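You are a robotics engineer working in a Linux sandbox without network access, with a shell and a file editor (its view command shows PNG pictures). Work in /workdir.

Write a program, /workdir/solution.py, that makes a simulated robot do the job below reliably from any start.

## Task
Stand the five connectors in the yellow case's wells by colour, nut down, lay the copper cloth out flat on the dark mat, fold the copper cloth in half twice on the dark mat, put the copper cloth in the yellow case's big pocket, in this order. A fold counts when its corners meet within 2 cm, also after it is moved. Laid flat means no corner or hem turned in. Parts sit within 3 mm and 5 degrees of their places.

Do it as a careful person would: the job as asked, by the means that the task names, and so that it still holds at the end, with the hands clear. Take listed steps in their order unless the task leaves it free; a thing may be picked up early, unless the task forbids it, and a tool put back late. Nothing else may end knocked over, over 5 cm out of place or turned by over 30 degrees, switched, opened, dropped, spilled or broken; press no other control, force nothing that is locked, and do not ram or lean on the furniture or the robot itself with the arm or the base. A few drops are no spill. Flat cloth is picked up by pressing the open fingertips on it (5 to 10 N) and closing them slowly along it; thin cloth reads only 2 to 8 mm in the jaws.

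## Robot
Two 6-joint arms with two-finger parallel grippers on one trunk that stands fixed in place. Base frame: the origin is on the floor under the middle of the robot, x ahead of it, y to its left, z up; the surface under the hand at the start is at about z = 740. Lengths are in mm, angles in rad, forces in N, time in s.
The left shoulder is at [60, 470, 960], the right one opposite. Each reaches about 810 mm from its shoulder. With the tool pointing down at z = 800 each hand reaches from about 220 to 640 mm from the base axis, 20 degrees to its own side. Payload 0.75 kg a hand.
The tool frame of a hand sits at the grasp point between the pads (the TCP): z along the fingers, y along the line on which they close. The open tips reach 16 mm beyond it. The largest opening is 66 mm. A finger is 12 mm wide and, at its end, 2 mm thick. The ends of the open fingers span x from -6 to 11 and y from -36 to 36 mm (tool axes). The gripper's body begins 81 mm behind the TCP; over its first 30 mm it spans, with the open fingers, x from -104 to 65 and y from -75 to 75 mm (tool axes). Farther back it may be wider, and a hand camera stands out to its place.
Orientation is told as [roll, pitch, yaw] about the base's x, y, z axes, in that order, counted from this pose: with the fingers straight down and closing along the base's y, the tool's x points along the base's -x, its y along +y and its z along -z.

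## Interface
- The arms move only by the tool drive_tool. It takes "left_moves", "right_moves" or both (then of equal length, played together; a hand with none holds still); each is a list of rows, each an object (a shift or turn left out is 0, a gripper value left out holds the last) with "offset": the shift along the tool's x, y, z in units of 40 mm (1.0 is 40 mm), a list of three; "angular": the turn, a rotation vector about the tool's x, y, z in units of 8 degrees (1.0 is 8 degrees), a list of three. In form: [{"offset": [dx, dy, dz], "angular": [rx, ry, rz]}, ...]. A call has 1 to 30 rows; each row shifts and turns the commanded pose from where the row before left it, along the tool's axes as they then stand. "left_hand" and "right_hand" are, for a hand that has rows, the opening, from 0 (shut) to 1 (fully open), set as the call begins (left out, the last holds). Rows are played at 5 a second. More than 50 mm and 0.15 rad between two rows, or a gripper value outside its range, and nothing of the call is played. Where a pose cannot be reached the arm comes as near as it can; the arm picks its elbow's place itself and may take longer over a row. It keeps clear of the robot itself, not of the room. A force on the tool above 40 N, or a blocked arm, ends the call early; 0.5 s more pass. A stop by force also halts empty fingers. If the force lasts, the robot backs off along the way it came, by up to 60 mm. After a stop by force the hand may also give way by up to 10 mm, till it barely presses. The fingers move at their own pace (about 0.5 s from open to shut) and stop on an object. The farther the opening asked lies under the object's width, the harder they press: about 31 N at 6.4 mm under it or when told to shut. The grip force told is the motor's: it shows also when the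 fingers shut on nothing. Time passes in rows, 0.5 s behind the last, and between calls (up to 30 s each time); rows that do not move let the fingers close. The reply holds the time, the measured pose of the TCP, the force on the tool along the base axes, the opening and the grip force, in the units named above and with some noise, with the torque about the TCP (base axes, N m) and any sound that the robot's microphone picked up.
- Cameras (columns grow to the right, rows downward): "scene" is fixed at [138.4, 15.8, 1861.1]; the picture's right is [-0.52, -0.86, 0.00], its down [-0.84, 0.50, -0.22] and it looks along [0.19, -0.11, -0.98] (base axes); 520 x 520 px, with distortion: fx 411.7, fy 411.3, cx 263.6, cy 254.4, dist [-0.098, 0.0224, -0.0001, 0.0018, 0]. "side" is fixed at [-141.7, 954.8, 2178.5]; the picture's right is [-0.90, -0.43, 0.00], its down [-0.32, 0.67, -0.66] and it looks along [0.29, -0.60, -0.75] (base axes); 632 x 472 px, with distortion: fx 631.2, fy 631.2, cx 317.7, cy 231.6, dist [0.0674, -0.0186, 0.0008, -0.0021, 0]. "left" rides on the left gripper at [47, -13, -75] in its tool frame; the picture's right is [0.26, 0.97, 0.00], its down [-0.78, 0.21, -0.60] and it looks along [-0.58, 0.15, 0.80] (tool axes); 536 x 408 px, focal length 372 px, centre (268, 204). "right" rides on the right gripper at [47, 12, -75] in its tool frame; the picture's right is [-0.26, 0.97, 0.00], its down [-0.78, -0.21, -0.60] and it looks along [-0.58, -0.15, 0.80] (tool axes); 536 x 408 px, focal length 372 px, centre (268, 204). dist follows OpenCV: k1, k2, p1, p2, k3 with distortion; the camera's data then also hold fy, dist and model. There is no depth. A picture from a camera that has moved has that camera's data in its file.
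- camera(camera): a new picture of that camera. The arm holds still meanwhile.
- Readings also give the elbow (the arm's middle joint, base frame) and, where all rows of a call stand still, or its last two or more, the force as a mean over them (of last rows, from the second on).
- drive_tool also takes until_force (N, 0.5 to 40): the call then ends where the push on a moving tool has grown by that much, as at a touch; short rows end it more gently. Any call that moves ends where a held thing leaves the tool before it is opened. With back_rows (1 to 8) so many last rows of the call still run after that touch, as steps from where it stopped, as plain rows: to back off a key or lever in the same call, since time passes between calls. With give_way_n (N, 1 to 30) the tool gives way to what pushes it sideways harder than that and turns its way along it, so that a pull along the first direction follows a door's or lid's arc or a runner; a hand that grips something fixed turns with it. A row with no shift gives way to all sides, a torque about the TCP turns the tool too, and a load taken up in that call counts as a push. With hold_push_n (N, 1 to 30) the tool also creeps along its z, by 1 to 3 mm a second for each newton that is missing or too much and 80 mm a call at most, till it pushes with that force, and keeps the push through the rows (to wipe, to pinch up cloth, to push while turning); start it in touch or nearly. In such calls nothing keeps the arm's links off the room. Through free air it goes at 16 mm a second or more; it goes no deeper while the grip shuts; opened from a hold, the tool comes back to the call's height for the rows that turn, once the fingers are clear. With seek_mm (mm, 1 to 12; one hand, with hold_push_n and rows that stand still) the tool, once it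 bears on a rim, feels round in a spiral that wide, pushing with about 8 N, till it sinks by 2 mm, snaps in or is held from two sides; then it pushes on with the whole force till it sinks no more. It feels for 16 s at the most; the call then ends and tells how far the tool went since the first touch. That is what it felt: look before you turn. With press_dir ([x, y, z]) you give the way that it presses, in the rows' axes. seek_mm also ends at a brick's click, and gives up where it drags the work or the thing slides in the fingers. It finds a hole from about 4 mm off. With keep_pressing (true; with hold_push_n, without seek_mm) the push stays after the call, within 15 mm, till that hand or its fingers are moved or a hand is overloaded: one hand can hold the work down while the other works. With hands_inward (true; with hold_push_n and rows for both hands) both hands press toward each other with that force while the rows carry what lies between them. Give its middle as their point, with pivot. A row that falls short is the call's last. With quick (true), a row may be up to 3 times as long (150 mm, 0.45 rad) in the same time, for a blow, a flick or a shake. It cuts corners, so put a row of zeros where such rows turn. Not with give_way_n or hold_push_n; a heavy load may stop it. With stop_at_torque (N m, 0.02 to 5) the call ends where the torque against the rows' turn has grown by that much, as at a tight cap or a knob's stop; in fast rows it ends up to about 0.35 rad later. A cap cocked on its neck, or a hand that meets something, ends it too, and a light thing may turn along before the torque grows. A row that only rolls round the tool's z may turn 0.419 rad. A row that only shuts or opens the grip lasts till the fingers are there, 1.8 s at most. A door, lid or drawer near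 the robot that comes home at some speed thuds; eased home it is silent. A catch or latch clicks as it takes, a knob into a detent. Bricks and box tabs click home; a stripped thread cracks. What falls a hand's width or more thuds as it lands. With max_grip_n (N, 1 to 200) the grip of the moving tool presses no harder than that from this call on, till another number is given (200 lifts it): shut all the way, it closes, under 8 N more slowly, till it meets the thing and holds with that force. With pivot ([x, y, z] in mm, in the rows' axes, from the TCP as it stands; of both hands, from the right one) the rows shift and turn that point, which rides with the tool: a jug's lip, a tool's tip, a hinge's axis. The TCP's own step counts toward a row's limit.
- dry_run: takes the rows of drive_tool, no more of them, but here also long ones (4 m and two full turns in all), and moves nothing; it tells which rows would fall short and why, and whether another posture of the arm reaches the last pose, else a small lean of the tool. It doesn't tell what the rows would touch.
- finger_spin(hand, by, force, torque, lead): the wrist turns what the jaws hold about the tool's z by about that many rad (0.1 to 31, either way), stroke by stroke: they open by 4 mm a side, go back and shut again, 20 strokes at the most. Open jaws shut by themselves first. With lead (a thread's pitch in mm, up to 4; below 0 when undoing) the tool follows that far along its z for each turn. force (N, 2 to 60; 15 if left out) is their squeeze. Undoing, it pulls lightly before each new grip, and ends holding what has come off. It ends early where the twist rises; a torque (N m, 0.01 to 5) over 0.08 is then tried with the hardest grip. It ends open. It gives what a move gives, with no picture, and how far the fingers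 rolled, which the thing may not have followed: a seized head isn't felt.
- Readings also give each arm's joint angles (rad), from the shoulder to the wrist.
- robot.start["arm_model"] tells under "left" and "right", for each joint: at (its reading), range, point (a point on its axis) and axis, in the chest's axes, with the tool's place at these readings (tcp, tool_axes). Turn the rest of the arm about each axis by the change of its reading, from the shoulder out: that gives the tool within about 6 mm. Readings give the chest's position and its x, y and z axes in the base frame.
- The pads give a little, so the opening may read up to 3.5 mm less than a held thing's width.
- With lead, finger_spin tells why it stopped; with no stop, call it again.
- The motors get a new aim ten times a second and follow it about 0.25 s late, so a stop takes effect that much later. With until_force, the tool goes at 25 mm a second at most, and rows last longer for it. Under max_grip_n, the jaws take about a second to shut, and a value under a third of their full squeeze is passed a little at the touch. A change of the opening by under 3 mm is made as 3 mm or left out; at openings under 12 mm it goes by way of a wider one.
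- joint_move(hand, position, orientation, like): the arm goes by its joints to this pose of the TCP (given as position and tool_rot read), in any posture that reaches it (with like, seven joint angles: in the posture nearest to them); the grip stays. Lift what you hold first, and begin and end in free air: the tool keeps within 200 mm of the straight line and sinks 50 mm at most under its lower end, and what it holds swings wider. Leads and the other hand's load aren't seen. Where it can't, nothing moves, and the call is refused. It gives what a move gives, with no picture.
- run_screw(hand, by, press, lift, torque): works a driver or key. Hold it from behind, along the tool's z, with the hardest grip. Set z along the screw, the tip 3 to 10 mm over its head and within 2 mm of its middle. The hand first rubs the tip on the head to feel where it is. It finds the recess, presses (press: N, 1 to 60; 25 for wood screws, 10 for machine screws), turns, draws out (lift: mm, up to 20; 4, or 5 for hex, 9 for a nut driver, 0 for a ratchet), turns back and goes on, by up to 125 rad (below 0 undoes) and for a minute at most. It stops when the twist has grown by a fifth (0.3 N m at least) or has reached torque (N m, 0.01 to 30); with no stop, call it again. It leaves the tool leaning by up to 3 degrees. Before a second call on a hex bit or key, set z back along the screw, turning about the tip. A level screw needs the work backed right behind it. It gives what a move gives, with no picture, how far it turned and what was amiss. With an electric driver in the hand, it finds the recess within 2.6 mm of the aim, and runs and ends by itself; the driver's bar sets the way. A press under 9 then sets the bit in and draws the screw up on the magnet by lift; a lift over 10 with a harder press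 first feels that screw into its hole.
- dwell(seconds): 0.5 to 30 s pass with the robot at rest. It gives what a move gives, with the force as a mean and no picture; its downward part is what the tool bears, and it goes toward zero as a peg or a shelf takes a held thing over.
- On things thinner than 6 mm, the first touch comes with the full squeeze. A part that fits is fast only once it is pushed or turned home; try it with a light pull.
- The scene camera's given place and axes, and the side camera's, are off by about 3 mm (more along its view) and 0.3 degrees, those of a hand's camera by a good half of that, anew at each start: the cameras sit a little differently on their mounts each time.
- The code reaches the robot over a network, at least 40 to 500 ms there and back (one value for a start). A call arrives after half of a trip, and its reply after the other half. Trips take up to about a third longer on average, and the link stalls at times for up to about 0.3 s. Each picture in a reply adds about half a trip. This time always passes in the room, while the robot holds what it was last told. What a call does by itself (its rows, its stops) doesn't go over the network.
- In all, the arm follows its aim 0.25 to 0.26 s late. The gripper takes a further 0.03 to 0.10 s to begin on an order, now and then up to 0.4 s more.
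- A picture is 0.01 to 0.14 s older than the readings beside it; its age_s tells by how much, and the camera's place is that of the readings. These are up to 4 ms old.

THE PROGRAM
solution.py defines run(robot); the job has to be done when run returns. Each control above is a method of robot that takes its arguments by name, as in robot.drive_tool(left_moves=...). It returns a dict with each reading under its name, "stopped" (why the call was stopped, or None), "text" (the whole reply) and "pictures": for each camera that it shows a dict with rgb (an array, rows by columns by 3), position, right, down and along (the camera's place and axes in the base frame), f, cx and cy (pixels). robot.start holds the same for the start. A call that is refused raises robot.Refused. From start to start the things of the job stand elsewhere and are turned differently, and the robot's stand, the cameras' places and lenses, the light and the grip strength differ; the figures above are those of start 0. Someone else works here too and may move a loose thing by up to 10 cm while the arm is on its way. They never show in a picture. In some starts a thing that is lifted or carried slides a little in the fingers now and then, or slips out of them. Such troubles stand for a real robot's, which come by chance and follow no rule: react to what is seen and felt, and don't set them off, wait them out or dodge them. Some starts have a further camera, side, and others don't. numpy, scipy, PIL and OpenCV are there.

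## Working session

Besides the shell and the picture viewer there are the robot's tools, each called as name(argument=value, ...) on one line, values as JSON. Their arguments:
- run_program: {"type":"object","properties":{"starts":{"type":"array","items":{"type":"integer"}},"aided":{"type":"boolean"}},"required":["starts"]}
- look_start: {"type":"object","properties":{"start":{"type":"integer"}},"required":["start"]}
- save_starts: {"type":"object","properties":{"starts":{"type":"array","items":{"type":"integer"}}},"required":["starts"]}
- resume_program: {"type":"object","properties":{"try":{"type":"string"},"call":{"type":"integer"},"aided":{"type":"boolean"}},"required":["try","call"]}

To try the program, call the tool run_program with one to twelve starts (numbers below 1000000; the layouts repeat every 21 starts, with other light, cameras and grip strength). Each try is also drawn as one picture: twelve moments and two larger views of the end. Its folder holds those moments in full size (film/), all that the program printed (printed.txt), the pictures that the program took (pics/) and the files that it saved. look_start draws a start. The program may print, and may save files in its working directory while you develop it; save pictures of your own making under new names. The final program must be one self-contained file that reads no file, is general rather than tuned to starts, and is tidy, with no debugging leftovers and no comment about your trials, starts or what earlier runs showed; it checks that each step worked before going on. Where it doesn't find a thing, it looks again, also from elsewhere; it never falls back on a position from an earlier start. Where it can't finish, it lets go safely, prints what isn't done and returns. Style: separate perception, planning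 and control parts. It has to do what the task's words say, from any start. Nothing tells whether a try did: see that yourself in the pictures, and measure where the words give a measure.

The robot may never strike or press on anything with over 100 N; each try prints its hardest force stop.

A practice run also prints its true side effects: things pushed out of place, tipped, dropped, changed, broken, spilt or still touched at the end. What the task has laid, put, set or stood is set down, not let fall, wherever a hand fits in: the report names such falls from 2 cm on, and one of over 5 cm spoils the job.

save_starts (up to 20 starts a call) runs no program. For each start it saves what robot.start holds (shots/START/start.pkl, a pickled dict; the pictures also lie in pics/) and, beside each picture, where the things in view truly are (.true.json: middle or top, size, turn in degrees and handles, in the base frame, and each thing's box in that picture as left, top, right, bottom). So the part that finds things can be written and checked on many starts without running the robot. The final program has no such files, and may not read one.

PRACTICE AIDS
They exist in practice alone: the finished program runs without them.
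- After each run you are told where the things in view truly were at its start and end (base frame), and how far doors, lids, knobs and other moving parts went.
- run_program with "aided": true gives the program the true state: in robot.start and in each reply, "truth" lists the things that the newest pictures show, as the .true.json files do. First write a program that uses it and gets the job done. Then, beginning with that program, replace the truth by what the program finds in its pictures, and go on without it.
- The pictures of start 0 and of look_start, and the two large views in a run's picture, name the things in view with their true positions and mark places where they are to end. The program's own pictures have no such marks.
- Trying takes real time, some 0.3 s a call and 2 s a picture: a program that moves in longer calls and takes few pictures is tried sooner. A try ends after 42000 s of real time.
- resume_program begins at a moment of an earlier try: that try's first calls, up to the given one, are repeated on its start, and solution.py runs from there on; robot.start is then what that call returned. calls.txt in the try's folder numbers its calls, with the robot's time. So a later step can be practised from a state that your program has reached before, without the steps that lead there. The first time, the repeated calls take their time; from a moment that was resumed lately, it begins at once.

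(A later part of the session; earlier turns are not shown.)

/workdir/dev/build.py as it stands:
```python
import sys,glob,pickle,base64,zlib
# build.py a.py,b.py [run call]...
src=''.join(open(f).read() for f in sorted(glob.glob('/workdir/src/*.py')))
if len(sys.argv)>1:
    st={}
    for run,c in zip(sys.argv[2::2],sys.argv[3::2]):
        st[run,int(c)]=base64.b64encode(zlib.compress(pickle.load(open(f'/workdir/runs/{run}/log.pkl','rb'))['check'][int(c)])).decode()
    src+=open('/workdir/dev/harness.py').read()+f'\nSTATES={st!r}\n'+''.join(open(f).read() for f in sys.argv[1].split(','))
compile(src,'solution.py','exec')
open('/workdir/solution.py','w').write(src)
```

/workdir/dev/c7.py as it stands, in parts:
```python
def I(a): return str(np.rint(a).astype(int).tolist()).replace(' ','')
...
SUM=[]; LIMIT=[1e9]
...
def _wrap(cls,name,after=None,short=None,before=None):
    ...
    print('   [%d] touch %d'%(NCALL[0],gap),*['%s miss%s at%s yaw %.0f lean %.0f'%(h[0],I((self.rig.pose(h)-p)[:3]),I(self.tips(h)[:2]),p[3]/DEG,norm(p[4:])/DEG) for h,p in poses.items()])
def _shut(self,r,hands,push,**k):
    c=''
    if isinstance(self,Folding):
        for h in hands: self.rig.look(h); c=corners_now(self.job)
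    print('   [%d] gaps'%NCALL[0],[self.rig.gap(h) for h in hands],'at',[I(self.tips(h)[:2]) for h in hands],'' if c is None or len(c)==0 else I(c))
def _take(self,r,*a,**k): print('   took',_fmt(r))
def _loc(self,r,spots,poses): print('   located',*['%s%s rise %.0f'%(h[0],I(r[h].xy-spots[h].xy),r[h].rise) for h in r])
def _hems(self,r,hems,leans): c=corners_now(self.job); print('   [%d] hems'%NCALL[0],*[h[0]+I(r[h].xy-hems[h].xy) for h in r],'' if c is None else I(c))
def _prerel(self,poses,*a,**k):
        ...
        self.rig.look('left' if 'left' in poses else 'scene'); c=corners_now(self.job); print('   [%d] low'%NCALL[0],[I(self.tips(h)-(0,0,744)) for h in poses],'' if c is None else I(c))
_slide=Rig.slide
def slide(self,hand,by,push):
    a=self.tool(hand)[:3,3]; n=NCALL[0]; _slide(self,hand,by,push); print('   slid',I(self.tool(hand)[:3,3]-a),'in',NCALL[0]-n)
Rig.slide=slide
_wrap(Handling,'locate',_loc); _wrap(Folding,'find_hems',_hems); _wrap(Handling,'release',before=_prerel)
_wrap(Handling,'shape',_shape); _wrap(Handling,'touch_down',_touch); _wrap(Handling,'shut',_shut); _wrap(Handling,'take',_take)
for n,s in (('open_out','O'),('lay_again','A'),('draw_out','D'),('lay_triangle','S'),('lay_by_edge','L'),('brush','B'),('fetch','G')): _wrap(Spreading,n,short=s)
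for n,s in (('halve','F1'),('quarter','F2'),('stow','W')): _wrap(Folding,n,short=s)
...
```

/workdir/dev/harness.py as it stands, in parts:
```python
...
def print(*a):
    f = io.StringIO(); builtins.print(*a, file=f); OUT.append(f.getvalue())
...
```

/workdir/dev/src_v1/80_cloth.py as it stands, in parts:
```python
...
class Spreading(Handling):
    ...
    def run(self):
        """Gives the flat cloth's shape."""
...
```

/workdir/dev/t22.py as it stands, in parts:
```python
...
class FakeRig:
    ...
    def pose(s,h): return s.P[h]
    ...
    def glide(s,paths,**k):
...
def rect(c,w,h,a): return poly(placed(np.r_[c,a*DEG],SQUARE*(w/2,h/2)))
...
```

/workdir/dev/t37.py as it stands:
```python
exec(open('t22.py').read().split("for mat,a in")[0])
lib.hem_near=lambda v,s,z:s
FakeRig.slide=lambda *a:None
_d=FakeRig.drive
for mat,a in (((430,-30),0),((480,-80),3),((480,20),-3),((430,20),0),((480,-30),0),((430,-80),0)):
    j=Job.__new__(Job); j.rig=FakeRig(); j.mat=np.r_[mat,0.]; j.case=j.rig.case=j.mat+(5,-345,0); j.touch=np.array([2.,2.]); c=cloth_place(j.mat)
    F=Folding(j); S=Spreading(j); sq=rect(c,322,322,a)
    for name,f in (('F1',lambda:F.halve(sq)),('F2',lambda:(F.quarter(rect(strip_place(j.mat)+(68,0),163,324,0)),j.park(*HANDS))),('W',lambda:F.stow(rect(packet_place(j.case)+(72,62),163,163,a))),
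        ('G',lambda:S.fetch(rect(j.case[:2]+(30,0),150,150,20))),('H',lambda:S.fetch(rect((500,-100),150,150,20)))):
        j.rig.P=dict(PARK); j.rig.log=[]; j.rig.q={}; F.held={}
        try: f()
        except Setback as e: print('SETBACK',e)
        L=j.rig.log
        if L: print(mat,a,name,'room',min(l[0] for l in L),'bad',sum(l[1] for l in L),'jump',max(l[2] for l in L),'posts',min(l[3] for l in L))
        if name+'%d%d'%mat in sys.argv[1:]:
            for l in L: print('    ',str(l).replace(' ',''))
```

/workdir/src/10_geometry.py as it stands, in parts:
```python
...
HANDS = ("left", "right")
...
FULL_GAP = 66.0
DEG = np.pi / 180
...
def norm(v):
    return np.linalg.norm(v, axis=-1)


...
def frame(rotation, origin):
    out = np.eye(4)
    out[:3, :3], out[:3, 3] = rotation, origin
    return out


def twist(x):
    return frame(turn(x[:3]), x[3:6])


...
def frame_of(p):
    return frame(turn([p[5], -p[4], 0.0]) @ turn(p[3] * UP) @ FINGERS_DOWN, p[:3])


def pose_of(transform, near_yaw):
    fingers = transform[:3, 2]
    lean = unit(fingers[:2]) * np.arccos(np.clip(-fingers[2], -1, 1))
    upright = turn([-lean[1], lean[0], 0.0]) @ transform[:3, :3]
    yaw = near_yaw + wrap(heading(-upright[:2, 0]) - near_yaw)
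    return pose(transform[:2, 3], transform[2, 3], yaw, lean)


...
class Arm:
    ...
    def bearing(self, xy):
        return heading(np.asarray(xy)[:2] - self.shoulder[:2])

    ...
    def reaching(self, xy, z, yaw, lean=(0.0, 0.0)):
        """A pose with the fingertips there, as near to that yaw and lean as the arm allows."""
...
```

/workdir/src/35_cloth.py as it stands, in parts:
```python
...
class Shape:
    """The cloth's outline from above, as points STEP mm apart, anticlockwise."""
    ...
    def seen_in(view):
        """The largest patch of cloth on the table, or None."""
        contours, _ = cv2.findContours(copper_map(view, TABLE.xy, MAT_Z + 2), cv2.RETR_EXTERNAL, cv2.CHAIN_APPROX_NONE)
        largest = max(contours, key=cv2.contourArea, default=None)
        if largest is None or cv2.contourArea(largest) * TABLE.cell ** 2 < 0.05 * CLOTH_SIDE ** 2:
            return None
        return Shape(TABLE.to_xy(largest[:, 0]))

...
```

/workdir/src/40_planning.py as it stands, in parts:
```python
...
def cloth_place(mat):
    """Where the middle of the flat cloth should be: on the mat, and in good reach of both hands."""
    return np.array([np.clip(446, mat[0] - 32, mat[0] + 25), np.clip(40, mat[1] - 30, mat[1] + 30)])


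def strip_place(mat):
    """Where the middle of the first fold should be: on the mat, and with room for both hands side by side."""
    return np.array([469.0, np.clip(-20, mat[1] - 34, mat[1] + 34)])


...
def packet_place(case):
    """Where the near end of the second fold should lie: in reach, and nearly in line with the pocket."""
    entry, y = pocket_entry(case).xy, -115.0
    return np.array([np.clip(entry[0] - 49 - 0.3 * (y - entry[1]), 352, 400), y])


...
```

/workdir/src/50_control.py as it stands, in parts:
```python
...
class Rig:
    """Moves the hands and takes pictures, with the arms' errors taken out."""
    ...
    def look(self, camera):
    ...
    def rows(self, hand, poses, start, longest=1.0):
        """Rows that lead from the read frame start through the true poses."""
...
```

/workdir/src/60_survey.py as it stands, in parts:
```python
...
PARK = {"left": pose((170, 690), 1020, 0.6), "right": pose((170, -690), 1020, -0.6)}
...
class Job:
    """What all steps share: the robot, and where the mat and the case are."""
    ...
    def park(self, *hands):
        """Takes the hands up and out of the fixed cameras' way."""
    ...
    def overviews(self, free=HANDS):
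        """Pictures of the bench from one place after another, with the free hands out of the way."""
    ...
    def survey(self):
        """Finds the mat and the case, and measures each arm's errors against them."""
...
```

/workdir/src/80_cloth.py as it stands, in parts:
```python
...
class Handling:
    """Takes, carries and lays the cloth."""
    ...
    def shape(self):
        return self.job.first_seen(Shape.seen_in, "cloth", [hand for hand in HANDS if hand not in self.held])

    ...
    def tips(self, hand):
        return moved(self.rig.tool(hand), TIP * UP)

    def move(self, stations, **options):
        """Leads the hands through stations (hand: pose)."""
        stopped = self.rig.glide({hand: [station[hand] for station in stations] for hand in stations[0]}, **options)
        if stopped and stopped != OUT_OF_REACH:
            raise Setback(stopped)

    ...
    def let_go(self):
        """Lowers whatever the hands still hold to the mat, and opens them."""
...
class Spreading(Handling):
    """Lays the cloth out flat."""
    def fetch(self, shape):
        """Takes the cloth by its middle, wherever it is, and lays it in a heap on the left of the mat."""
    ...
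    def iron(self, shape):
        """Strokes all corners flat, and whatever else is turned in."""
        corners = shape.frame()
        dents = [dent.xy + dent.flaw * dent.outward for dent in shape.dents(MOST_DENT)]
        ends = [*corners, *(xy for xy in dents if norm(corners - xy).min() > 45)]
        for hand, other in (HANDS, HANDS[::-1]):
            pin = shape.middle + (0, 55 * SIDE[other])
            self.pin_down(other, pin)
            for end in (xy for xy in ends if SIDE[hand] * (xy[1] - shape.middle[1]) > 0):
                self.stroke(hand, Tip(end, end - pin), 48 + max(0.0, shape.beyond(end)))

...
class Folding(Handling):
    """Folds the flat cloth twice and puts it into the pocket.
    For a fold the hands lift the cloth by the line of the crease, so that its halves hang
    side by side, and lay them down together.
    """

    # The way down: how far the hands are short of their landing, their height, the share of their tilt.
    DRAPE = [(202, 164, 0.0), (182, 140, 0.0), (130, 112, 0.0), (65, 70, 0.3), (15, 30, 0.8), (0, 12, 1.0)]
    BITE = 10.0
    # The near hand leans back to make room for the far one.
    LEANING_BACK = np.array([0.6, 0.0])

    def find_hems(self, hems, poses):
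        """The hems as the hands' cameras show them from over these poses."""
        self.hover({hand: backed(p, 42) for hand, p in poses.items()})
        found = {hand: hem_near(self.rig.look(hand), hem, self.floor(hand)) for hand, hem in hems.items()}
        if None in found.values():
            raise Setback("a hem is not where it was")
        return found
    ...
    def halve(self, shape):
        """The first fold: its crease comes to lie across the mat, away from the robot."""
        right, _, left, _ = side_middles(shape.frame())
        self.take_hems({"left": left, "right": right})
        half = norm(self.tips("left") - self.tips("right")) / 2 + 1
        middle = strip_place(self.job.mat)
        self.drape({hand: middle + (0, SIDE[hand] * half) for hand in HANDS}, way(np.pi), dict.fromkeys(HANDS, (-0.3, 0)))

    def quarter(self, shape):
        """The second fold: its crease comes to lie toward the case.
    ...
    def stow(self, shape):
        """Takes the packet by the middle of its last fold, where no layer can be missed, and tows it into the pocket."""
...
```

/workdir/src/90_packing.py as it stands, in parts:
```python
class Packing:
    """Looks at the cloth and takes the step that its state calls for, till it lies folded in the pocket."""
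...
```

```bash
cd /workdir/dev; python3 - <<'EOF'
s=open('c7.py').read()
a=s.index('_slide=Rig.slide'); b=s.index("_wrap(Handling,'locate'")
s=s[:a]+'''_slide=Rig.slide
def slide(self,hand,start,finish,push):
    a=self.pose(hand)-start; _slide(self,hand,start,finish,push); print('   [%d] slid'%NCALL[0],hand[0],I(finish[:2]),'miss',I(a[:3]),I((self.pose(hand)-finish)[:3]))
Rig.slide=slide
'''+s[b:]
s=s.replace("def _shut(self,r,hands,push,**k):","def _shut(self,r,hands,push,*a,**k):").replace("def _hems(self,r,hems,leans)","def _hems(self,r,hems,poses)").replace("('brush','B')","('iron','B')")
s=s.replace("'at',[I(self.tips(h)[:2]) for h in hands]","'at',[I(self.tips(h)-(0,0,744))+I(self.rig.pose(h)[4:]/DEG) for h in hands]")
open('c7.py','w').write(s)
open('t37.py','w').write('''exec(open('t22.py').read().split("for mat,a in")[0])
lib.hem_near=lambda v,s,z:s
def _slide(s,h,a,b,push): s.glide({h:[b]})
FakeRig.slide=_slide
def _drive(s,rows,**k):
    for h in rows:
        T=frame_of(s.P[h])
        for r in rows[h]: assert norm(r[:3])<.15,r; T=T@twist(r)
        s.glide({h:[pose_of(T,s.P[h][3])]})
FakeRig.drive=_drive
FakeRig.gap=lambda s,h:s.G.get(h,2.)
_td=Handling.touch_down
def td(self,poses,gap,push): _td(self,poses,gap,push); self.rig.G=dict.fromkeys(poses,gap)
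Handling.touch_down=td
def still(s,*a,**k): s.G={} if k.get('max_grip_n') else s.G
FakeRig.still=still; FakeRig.G={}
for mat,a in (((430,-30),0),((480,-80),3),((480,20),-3),((430,20),0),((480,-30),0),((430,-80),0)):
    j=Job.__new__(Job); j.rig=FakeRig(); j.mat=np.r_[mat,0.]; j.case=j.rig.case=j.mat+(5,-345,0); j.touch=np.array([2.,2.]); c=cloth_place(j.mat)
    j.find_landmarks=lambda:None
    F=Folding(j); S=Spreading(j); sq=rect(c,322,322,a)
    for name,f in (('B',lambda:S.iron(sq)),('F1',lambda:F.halve(sq)),('F2',lambda:(F.quarter(rect(strip_place(j.mat)-(68,0),163,324,0)),j.park(*HANDS))),('W',lambda:F.stow(rect(packet_place(j.case)+(50,62),163,163,a))),
        ('G',lambda:S.fetch(rect(j.case[:2]+(30,0),150,150,20))),('H',lambda:S.fetch(rect((500,-100),150,150,20)))):
        j.rig.P=dict(PARK); j.rig.log=[]; j.rig.q={}; F.held={}
        try: f()
        except Setback as e: print('SETBACK',e)
        L=j.rig.log
        if L: print(mat,a,name,'room',min(l[0] for l in L),'bad',sum(l[1] for l in L),'jump',max(l[2] for l in L),'posts',min(l[3] for l in L))
        if name+'%d%d'%mat in sys.argv[1:]:
            for l in L: print('    ',str(l).replace(' ',''))
''')
EOF
time python3 t37.py F2430-30 B48020 F1430-30
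```

```text
(430, -30) 0 B room (11, (3, 5)) bad 0 jump 31 posts 60
(430, -30) 0 F1 room (52, (5, 5)) bad 0 jump 21 posts 74
     ((72,(5,5)),0,21,116,{'l':([446,161,126],[-90,0,0]),'r':([446,-161,126],[90,0,0])})
     ((72,(5,5)),0,2,122,{'l':([446,161,42],[-90,0,0]),'r':([446,-161,42],[90,0,0])})
     ((52,(5,5)),0,0,110,{'l':([446,151,30],[-90,0,0]),'r':([446,-151,30],[90,0,0])})
     ((52,(5,5)),0,0,100,{'l':([446,151,20],[-90,0,0]),'r':([446,-151,20],[90,0,0])})
     ((52,(5,5)),0,0,92,{'l':([446,151,12],[-90,0,0]),'r':([446,-151,12],[90,0,0])})
     ((52,(5,5)),0,0,83,{'l':([446,151,3],[-90,0,0]),'r':([446,-151,3],[90,0,0])})
     ((52,(5,5)),0,0,78,{'l':([446,151,-2],[-90,0,0]),'r':([446,-151,-2],[90,0,0])})
     ((52,(5,5)),0,0,78,{'l':([446,151,-2],[-90,0,0])})
     ((52,(5,5)),0,0,78,{'r':([446,-151,-2],[90,0,0])})
     ((52,(5,5)),0,0,81,{'l':([446,151,23],[-90,0,0]),'r':([446,-151,23],[90,0,0])})
     ((52,(5,5)),0,3,122,{'l':([446,151,177],[-90,0,0]),'r':([446,-151,177],[90,0,0])})
     ((52,(5,5)),0,7,159,{'l':([267,132,163],[-90,0,0]),'r':([267,-172,163],[90,0,0])})
     ((54,(5,5)),0,1,139,{'l':([287,132,139],[-90,0,0]),'r':([287,-172,139],[90,0,0])})
     ((54,(5,5)),0,1,120,{'l':([339,132,111],[-90,0,0]),'r':([339,-172,111],[90,0,0])})
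     ((54,(5,5)),0,2,117,{'l':([404,132,69],[-90,-5,0]),'r':([404,-172,69],[90,-5,0])})
     ((54,(5,5)),0,4,97,{'l':([454,132,29],[-90,-14,0]),'r':([454,-172,29],[90,-14,0])})
     ((54,(5,5)),0,2,86,{'l':([469,132,23],[-90,-17,0]),'r':([469,-172,23],[90,-17,0])})
     ((54,(5,5)),0,0,79,{'l':([469,132,16],[-90,-17,0]),'r':([469,-172,16],[90,-17,0])})
     ((54,(5,5)),0,0,74,{'l':([469,132,11],[-90,-17,0]),'r':([469,-172,11],[90,-17,0])})
     ((54,(5,5)),0,1,79,{'l':([481,132,50],[-90,-17,0]),'r':([481,-172,50],[90,-17,0])})
     ((54,(5,5)),0,1,116,{'l':([481,132,80],[-90,-17,0]),'r':([481,-172,80],[90,-17,0])})
(430, -30) 0 F2 room (19, (2, 7)) bad 0 jump 44 posts 32
     ((498,(5,2)),0,33,203,{'l':([321,-14,126],[-90,7,0])})
     ((500,(5,2)),0,2,120,{'l':([323,-14,43],[-90,7,0])})
     ((522,(5,2)),0,0,120,{'l':([323,-14,43],[-90,7,0])})
     ((522,(5,2)),0,0,108,{'l':([324,-14,31],[-90,7,0])})
     ((527,(5,2)),0,0,98,{'l':([325,-14,21],[-90,7,0])})
     ((531,(5,2)),0,0,90,{'l':([328,-14,13],[-90,7,0])})
     ((534,(5,2)),0,0,81,{'l':([328,-14,4],[-90,7,0])})
     ((537,(5,2)),0,0,76,{'l':([328,-14,-1],[-90,7,0])})
     ((539,(5,2)),0,3,53,{'l':([352,-14,2],[-90,24,0])})
     ((540,(5,2)),0,2,37,{'l':([352,-14,4],[-90,34,0])})
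     ((54,(2,7)),0,39,128,{'r':([475,-20,126],[0,14,0])})
     ((19,(2,7)),0,2,109,{'r':([479,-20,42],[0,14,0])})
     ((19,(2,7)),0,0,102,{'r':([473,-20,30],[0,10,0])})
     ((20,(2,7)),0,0,92,{'r':([475,-20,20],[0,10,0])})
     ((23,(2,7)),0,0,85,{'r':([478,-20,12],[0,10,0])})
     ((29,(2,7)),0,0,76,{'r':([478,-20,3],[0,10,0])})
     ((32,(2,7)),0,0,71,{'r':([478,-20,-2],[0,10,0])})
     ((34,(2,7)),0,0,71,{'r':([478,-20,-2],[0,10,0])})
     ((34,(2,7)),0,0,40,{'l':([352,-14,29],[-90,34,0]),'r':([478,-20,23],[0,10,0])})
     ((29,(2,7)),0,3,80,{'l':([352,-14,177],[-90,34,0]),'r':([478,-20,177],[0,15,5])})
     ((26,(2,8)),0,5,196,{'l':([352,87,163],[-90,34,0]),'r':([479,87,163],[0,28,23])})
     ((26,(2,8)),0,1,172,{'l':([357,67,139],[-90,34,0]),'r':([485,67,139],[0,25,19])})
     ((26,(2,8)),0,2,144,{'l':([372,15,111],[-90,34,0]),'r':([500,15,111],[0,20,10])})
     ((30,(2,7)),0,3,102,{'l':([372,-50,69],[-90,34,0]),'r':([500,-50,69],[0,10,7])})
     ((35,(2,7)),0,4,57,{'l':([372,-100,29],[-90,37,-5]),'r':([500,-100,29],[0,10,18])})
     ((48,(2,7)),0,2,44,{'l':([372,-115,23],[-90,40,-11]),'r':([500,-115,23],[0,10,23])})
     ((61,(2,7)),0,0,37,{'l':([372,-115,16],[-90,40,-11]),'r':([500,-115,16],[0,10,23])})
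     ((61,(2,7)),0,0,32,{'l':([372,-115,11],[-90,40,-11]),'r':([500,-115,11],[0,10,23])})
     ((64,(2,7)),0,1,35,{'l':([347,-117,42],[-90,40,-11]),'r':([500,-130,48],[0,10,23])})
     ((87,(2,7)),0,0,66,{'l':([347,-117,72],[-90,40,-11]),'r':([500,-130,78],[0,10,23])})
     ((89,(2,7)),0,1,102,{'l':([337,-114,146],[-90,40,-11]),'r':([498,-137,146],[0,10,23])})
     ((153,(5,2)),0,44,132,{'l':([170,690,260],[34,0,0]),'r':([170,-690,260],[-34,0,0])})
(430, -30) 0 W room (722, (3, 2)) bad 0 jump 21 posts 62
(430, -30) 0 G room (521, (3, 2)) bad 0 jump 14 posts 75
(430, -30) 0 H room (524, (3, 2)) bad 0 jump 35 posts 76
(480, -80) 3 B room (8, (5, 2)) bad 0 jump 24 posts 62
(480, -80) 3 F1 room (52, (5, 5)) bad 0 jump 23 posts 74
(480, -80) 3 F2 room (30, (2, 7)) bad 0 jump 42 posts 27
(480, -80) 3 W room (731, (3, 2)) bad 0 jump 20 posts 62
(480, -80) 3 G room (523, (3, 2)) bad 0 jump 14 posts 74
(480, -80) 3 H room (524, (3, 2)) bad 0 jump 35 posts 76
(480, 20) -3 B room (8, (3, 5)) bad 0 jump 42 posts 62
     ((999,),0,0,340,{'l':([170,690,260],[34,0,0]),'r':([170,-690,260],[-34,0,0])})
     ((82,(5,5)),0,42,66,{'l':([388,245,70],[-34,0,0]),'r':([448,-15,50],[50,1,1])})
     ((82,(5,5)),0,0,105,{'r':([448,-15,25],[50,1,1])})
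     ((87,(5,5)),0,0,90,{'r':([448,-15,10],[50,1,1])})
     ((92,(5,5)),0,0,80,{'r':([448,-15,0],[50,1,1])})
     ((14,(3,5)),0,15,122,{'l':([586,154,46],[-39,6,-4])})
     ((10,(3,5)),0,0,99,{'l':([586,154,23],[-39,6,-4])})
     ((9,(3,5)),0,0,87,{'l':([586,154,11],[-39,6,-4])})
     ((10,(3,5)),0,0,78,{'l':([586,154,2],[-39,6,-4])})
     ((19,(3,5)),0,1,73,{'l':([627,205,1],[-39,9,-4])})
     ((72,(3,5)),0,1,79,{'l':([627,205,46],[-39,9,-4])})
     ((16,(5,5)),0,17,120,{'l':([323,168,46],[-56,0,0])})
     ((22,(5,2)),0,0,103,{'l':([323,168,23],[-56,0,0])})
     ((17,(5,2)),0,0,91,{'l':([323,168,11],[-56,0,0])})
     ((15,(5,2)),0,0,82,{'l':([323,168,2],[-56,0,0])})
     ((23,(5,2)),0,2,81,{'l':([287,222,1],[-56,0,0])})
     ((79,(5,2)),0,1,87,{'l':([287,222,46],[-56,0,0])})
     ((90,(5,2)),0,1,86,{'l':([287,222,91],[-56,0,0]),'r':([448,-15,45],[50,1,1])})
     ((55,(5,5)),0,13,62,{'l':([448,95,50],[-44,0,0]),'r':([388,-165,70],[43,0,0])})
     ((82,(5,5)),0,0,105,{'l':([448,95,25],[-44,0,0])})
     ((87,(5,5)),0,0,90,{'l':([448,95,10],[-44,0,0])})
     ((92,(5,5)),0,0,80,{'l':([448,95,0],[-44,0,0])})
     ((28,(3,5)),0,2,71,{'r':([310,-74,46],[51,0,0])})
     ((16,(3,5)),0,0,103,{'r':([310,-74,23],[51,0,0])})
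     ((11,(3,5)),0,0,91,{'r':([310,-74,11],[51,0,0])})
     ((8,(3,5)),0,0,82,{'r':([310,-74,2],[51,0,0])})
     ((16,(3,5)),0,2,73,{'r':([269,-125,1],[51,0,0])})
     ((73,(3,5)),0,1,76,{'r':([269,-125,46],[51,0,0])})
     ((29,(5,2)),0,17,91,{'r':([573,-88,46],[34,11,8])})
     ((24,(5,2)),0,0,91,{'r':([573,-88,23],[34,11,8])})
     ((24,(5,2)),0,0,79,{'r':([573,-88,11],[34,11,8])})
     ((24,(5,2)),0,0,70,{'r':([573,-88,2],[34,11,8])})
     ((32,(5,2)),0,1,69,{'r':([609,-142,1],[34,12,7])})
     ((82,(5,2)),0,1,74,{'r':([609,-142,46],[34,12,7])})
(480, 20) -3 F1 room (52, (5, 5)) bad 0 jump 22 posts 66
(480, 20) -3 F2 room (15, (2, 7)) bad 0 jump 42 posts 27
(480, 20) -3 W room (730, (3, 2)) bad 0 jump 20 posts 53
(480, 20) -3 G room (521, (3, 2)) bad 0 jump 16 posts 75
(480, 20) -3 H room (524, (3, 2)) bad 0 jump 35 posts 76
(430, 20) 0 B room (10, (3, 5)) bad 0 jump 41 posts 52
(430, 20) 0 F1 room (52, (5, 5)) bad 0 jump 22 posts 74
(430, 20) 0 F2 room (15, (2, 7)) bad 0 jump 43 posts 29
(430, 20) 0 W room (726, (3, 2)) bad 0 jump 20 posts 62
(430, 20) 0 G room (521, (3, 2)) bad 0 jump 15 posts 75
(430, 20) 0 H room (524, (3, 2)) bad 0 jump 35 posts 76
(480, -30) 0 B room (11, (3, 5)) bad 0 jump 32 posts 71
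(480, -30) 0 F1 room (52, (5, 5)) bad 0 jump 21 posts 74
(480, -30) 0 F2 room (19, (2, 7)) bad 0 jump 42 posts 27
(480, -30) 0 W room (730, (3, 2)) bad 0 jump 20 posts 62
(480, -30) 0 G room (522, (3, 2)) bad 0 jump 14 posts 75
(480, -30) 0 H room (524, (3, 2)) bad 0 jump 35 posts 76
(430, -80) 0 B room (10, (5, 2)) bad 0 jump 24 posts 60
(430, -80) 0 F1 room (52, (5, 5)) bad 0 jump 23 posts 74
(430, -80) 0 F2 room (30, (2, 7)) bad 0 jump 45 posts 34
(430, -80) 0 W room (718, (3, 2)) bad 0 jump 21 posts 62
(430, -80) 0 G room (523, (3, 2)) bad 0 jump 15 posts 74
(430, -80) 0 H room (524, (3, 2)) bad 0 jump 35 posts 76
real	0m18.782s
user	0m18.515s
sys	0m0.150s
```

```bash
cd /workdir/dev; sed -i 's/pin = shape.middle + (0, 55 \* SIDE\[other\])/pin = shape.middle + (0, 72 * SIDE[other])/; s/LEANING_BACK = np.array(\[0.6, 0.0\])/LEANING_BACK = np.array([0.65, 0.0])/' ../src/80_cloth.py
cat > e41.py <<'EOF'
def closeups(self,shape):
    last=[s for s in ['x']+SUM if s[0] in 'DSLBFWGx'][-1]
    if last[0] not in 'FW' or SUM[-3]=='!' or not .2<shape.share<.6: return
    F=shape.frame()
    spots={'left':F[3],'right':F[0]} if last=='F1' else {'left':F[3]} if last=='F2' else {'right':F[3]}
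    try:
        self.move([{h:self.arms[h].reaching(xy+(8,0),815,self.arms[h].bearing(xy)) for h,xy in spots.items()}],pace=45,rest=1,gaps=dict.fromkeys(spots,FULL_GAP))
        for h in spots: self.rig.look(h)
        print('   [%d] closeup'%NCALL[0])
    except Setback as e: print('closeup',e)
_wrap(Handling,'shape',closeups)
def experiment(job):
    LIMIT[0]=760
    try:
        job.survey(); print('mat',job.mat,'case',job.case)
        while True:
            P=Packing(job); SUM.append('END%d t%d|'%(P.run(),job.rig.readings['clock']))
            if job.rig.readings['clock']>620: break
            try: P.spreading.fetch(Shape.seen_in(next(job.overviews())))
            except Setback: P.spreading.let_go()
    except TimeUp: SUM.append('TIME')
    finally: builtins.print(*SUM,'t%d'%job.rig.readings['clock'])
EOF
python3 t37.py | grep -E " (B|F2) "; python3 build.py c7.py,e41.py
```

```text
(430, -30) 0 B room (24, (3, 5)) bad 0 jump 28 posts 61
(430, -30) 0 F2 room (25, (2, 7)) bad 0 jump 45 posts 26
(480, -80) 3 B room (21, (5, 2)) bad 0 jump 23 posts 62
(480, -80) 3 F2 room (34, (2, 7)) bad 0 jump 43 posts 21
(480, 20) -3 B room (21, (3, 5)) bad 0 jump 38 posts 60
(480, 20) -3 F2 room (21, (2, 7)) bad 0 jump 43 posts 21
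(430, 20) 0 B room (23, (3, 5)) bad 0 jump 37 posts 53
(430, 20) 0 F2 room (21, (2, 7)) bad 0 jump 44 posts 23
(480, -30) 0 B room (24, (3, 5)) bad 0 jump 28 posts 71
(480, -30) 0 F2 room (25, (2, 7)) bad 0 jump 43 posts 21
(430, -80) 0 B room (23, (5, 2)) bad 0 jump 23 posts 61
(430, -80) 0 F2 room (35, (2, 7)) bad 0 jump 47 posts 28
```

```bash
cd /workdir/dev; sed -i "s/^    except Setback as e: print('closeup',e)/    except Setback as e: print('closeup',e)\n    self.job.park(*spots)/" e41.py; python3 build.py c7.py,e41.py; tail -25 ../solution.py
```

```text
_wrap(Seating,'look_round',_round); _wrap(Seating,'pick_up',_picked); _wrap(Seating,'aim',_aim); _wrap(Seating,'line_up',_line); _wrap(Seating,'press_home',_press); _wrap(Seating,'carry',_carried)
_wrap(Seating,'seat',_seat,short='s'); _wrap(Seating,'stand_up',short='u'); _wrap(Seating,'set_down',short='d')
def closeups(self,shape):
    last=[s for s in ['x']+SUM if s[0] in 'DSLBFWGx'][-1]
    if last[0] not in 'FW' or SUM[-3]=='!' or not .2<shape.share<.6: return
    F=shape.frame()
    spots={'left':F[3],'right':F[0]} if last=='F1' else {'left':F[3]} if last=='F2' else {'right':F[3]}
    try:
        self.move([{h:self.arms[h].reaching(xy+(8,0),815,self.arms[h].bearing(xy)) for h,xy in spots.items()}],pace=45,rest=1,gaps=dict.fromkeys(spots,FULL_GAP))
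        for h in spots: self.rig.look(h)
        print('   [%d] closeup'%NCALL[0])
    except Setback as e: print('closeup',e)
    self.job.park(*spots)
_wrap(Handling,'shape',closeups)
def experiment(job):
    LIMIT[0]=760
    try:
        job.survey(); print('mat',job.mat,'case',job.case)
        while True:
            P=Packing(job); SUM.append('END%d t%d|'%(P.run(),job.rig.readings['clock']))
            if job.rig.readings['clock']>620: break
            try: P.spreading.fetch(Shape.seen_in(next(job.overviews())))
            except Setback: P.spreading.let_go()
    except TimeUp: SUM.append('TIME')
    finally: builtins.print(*SUM,'t%d'%job.rig.readings['clock'])
```

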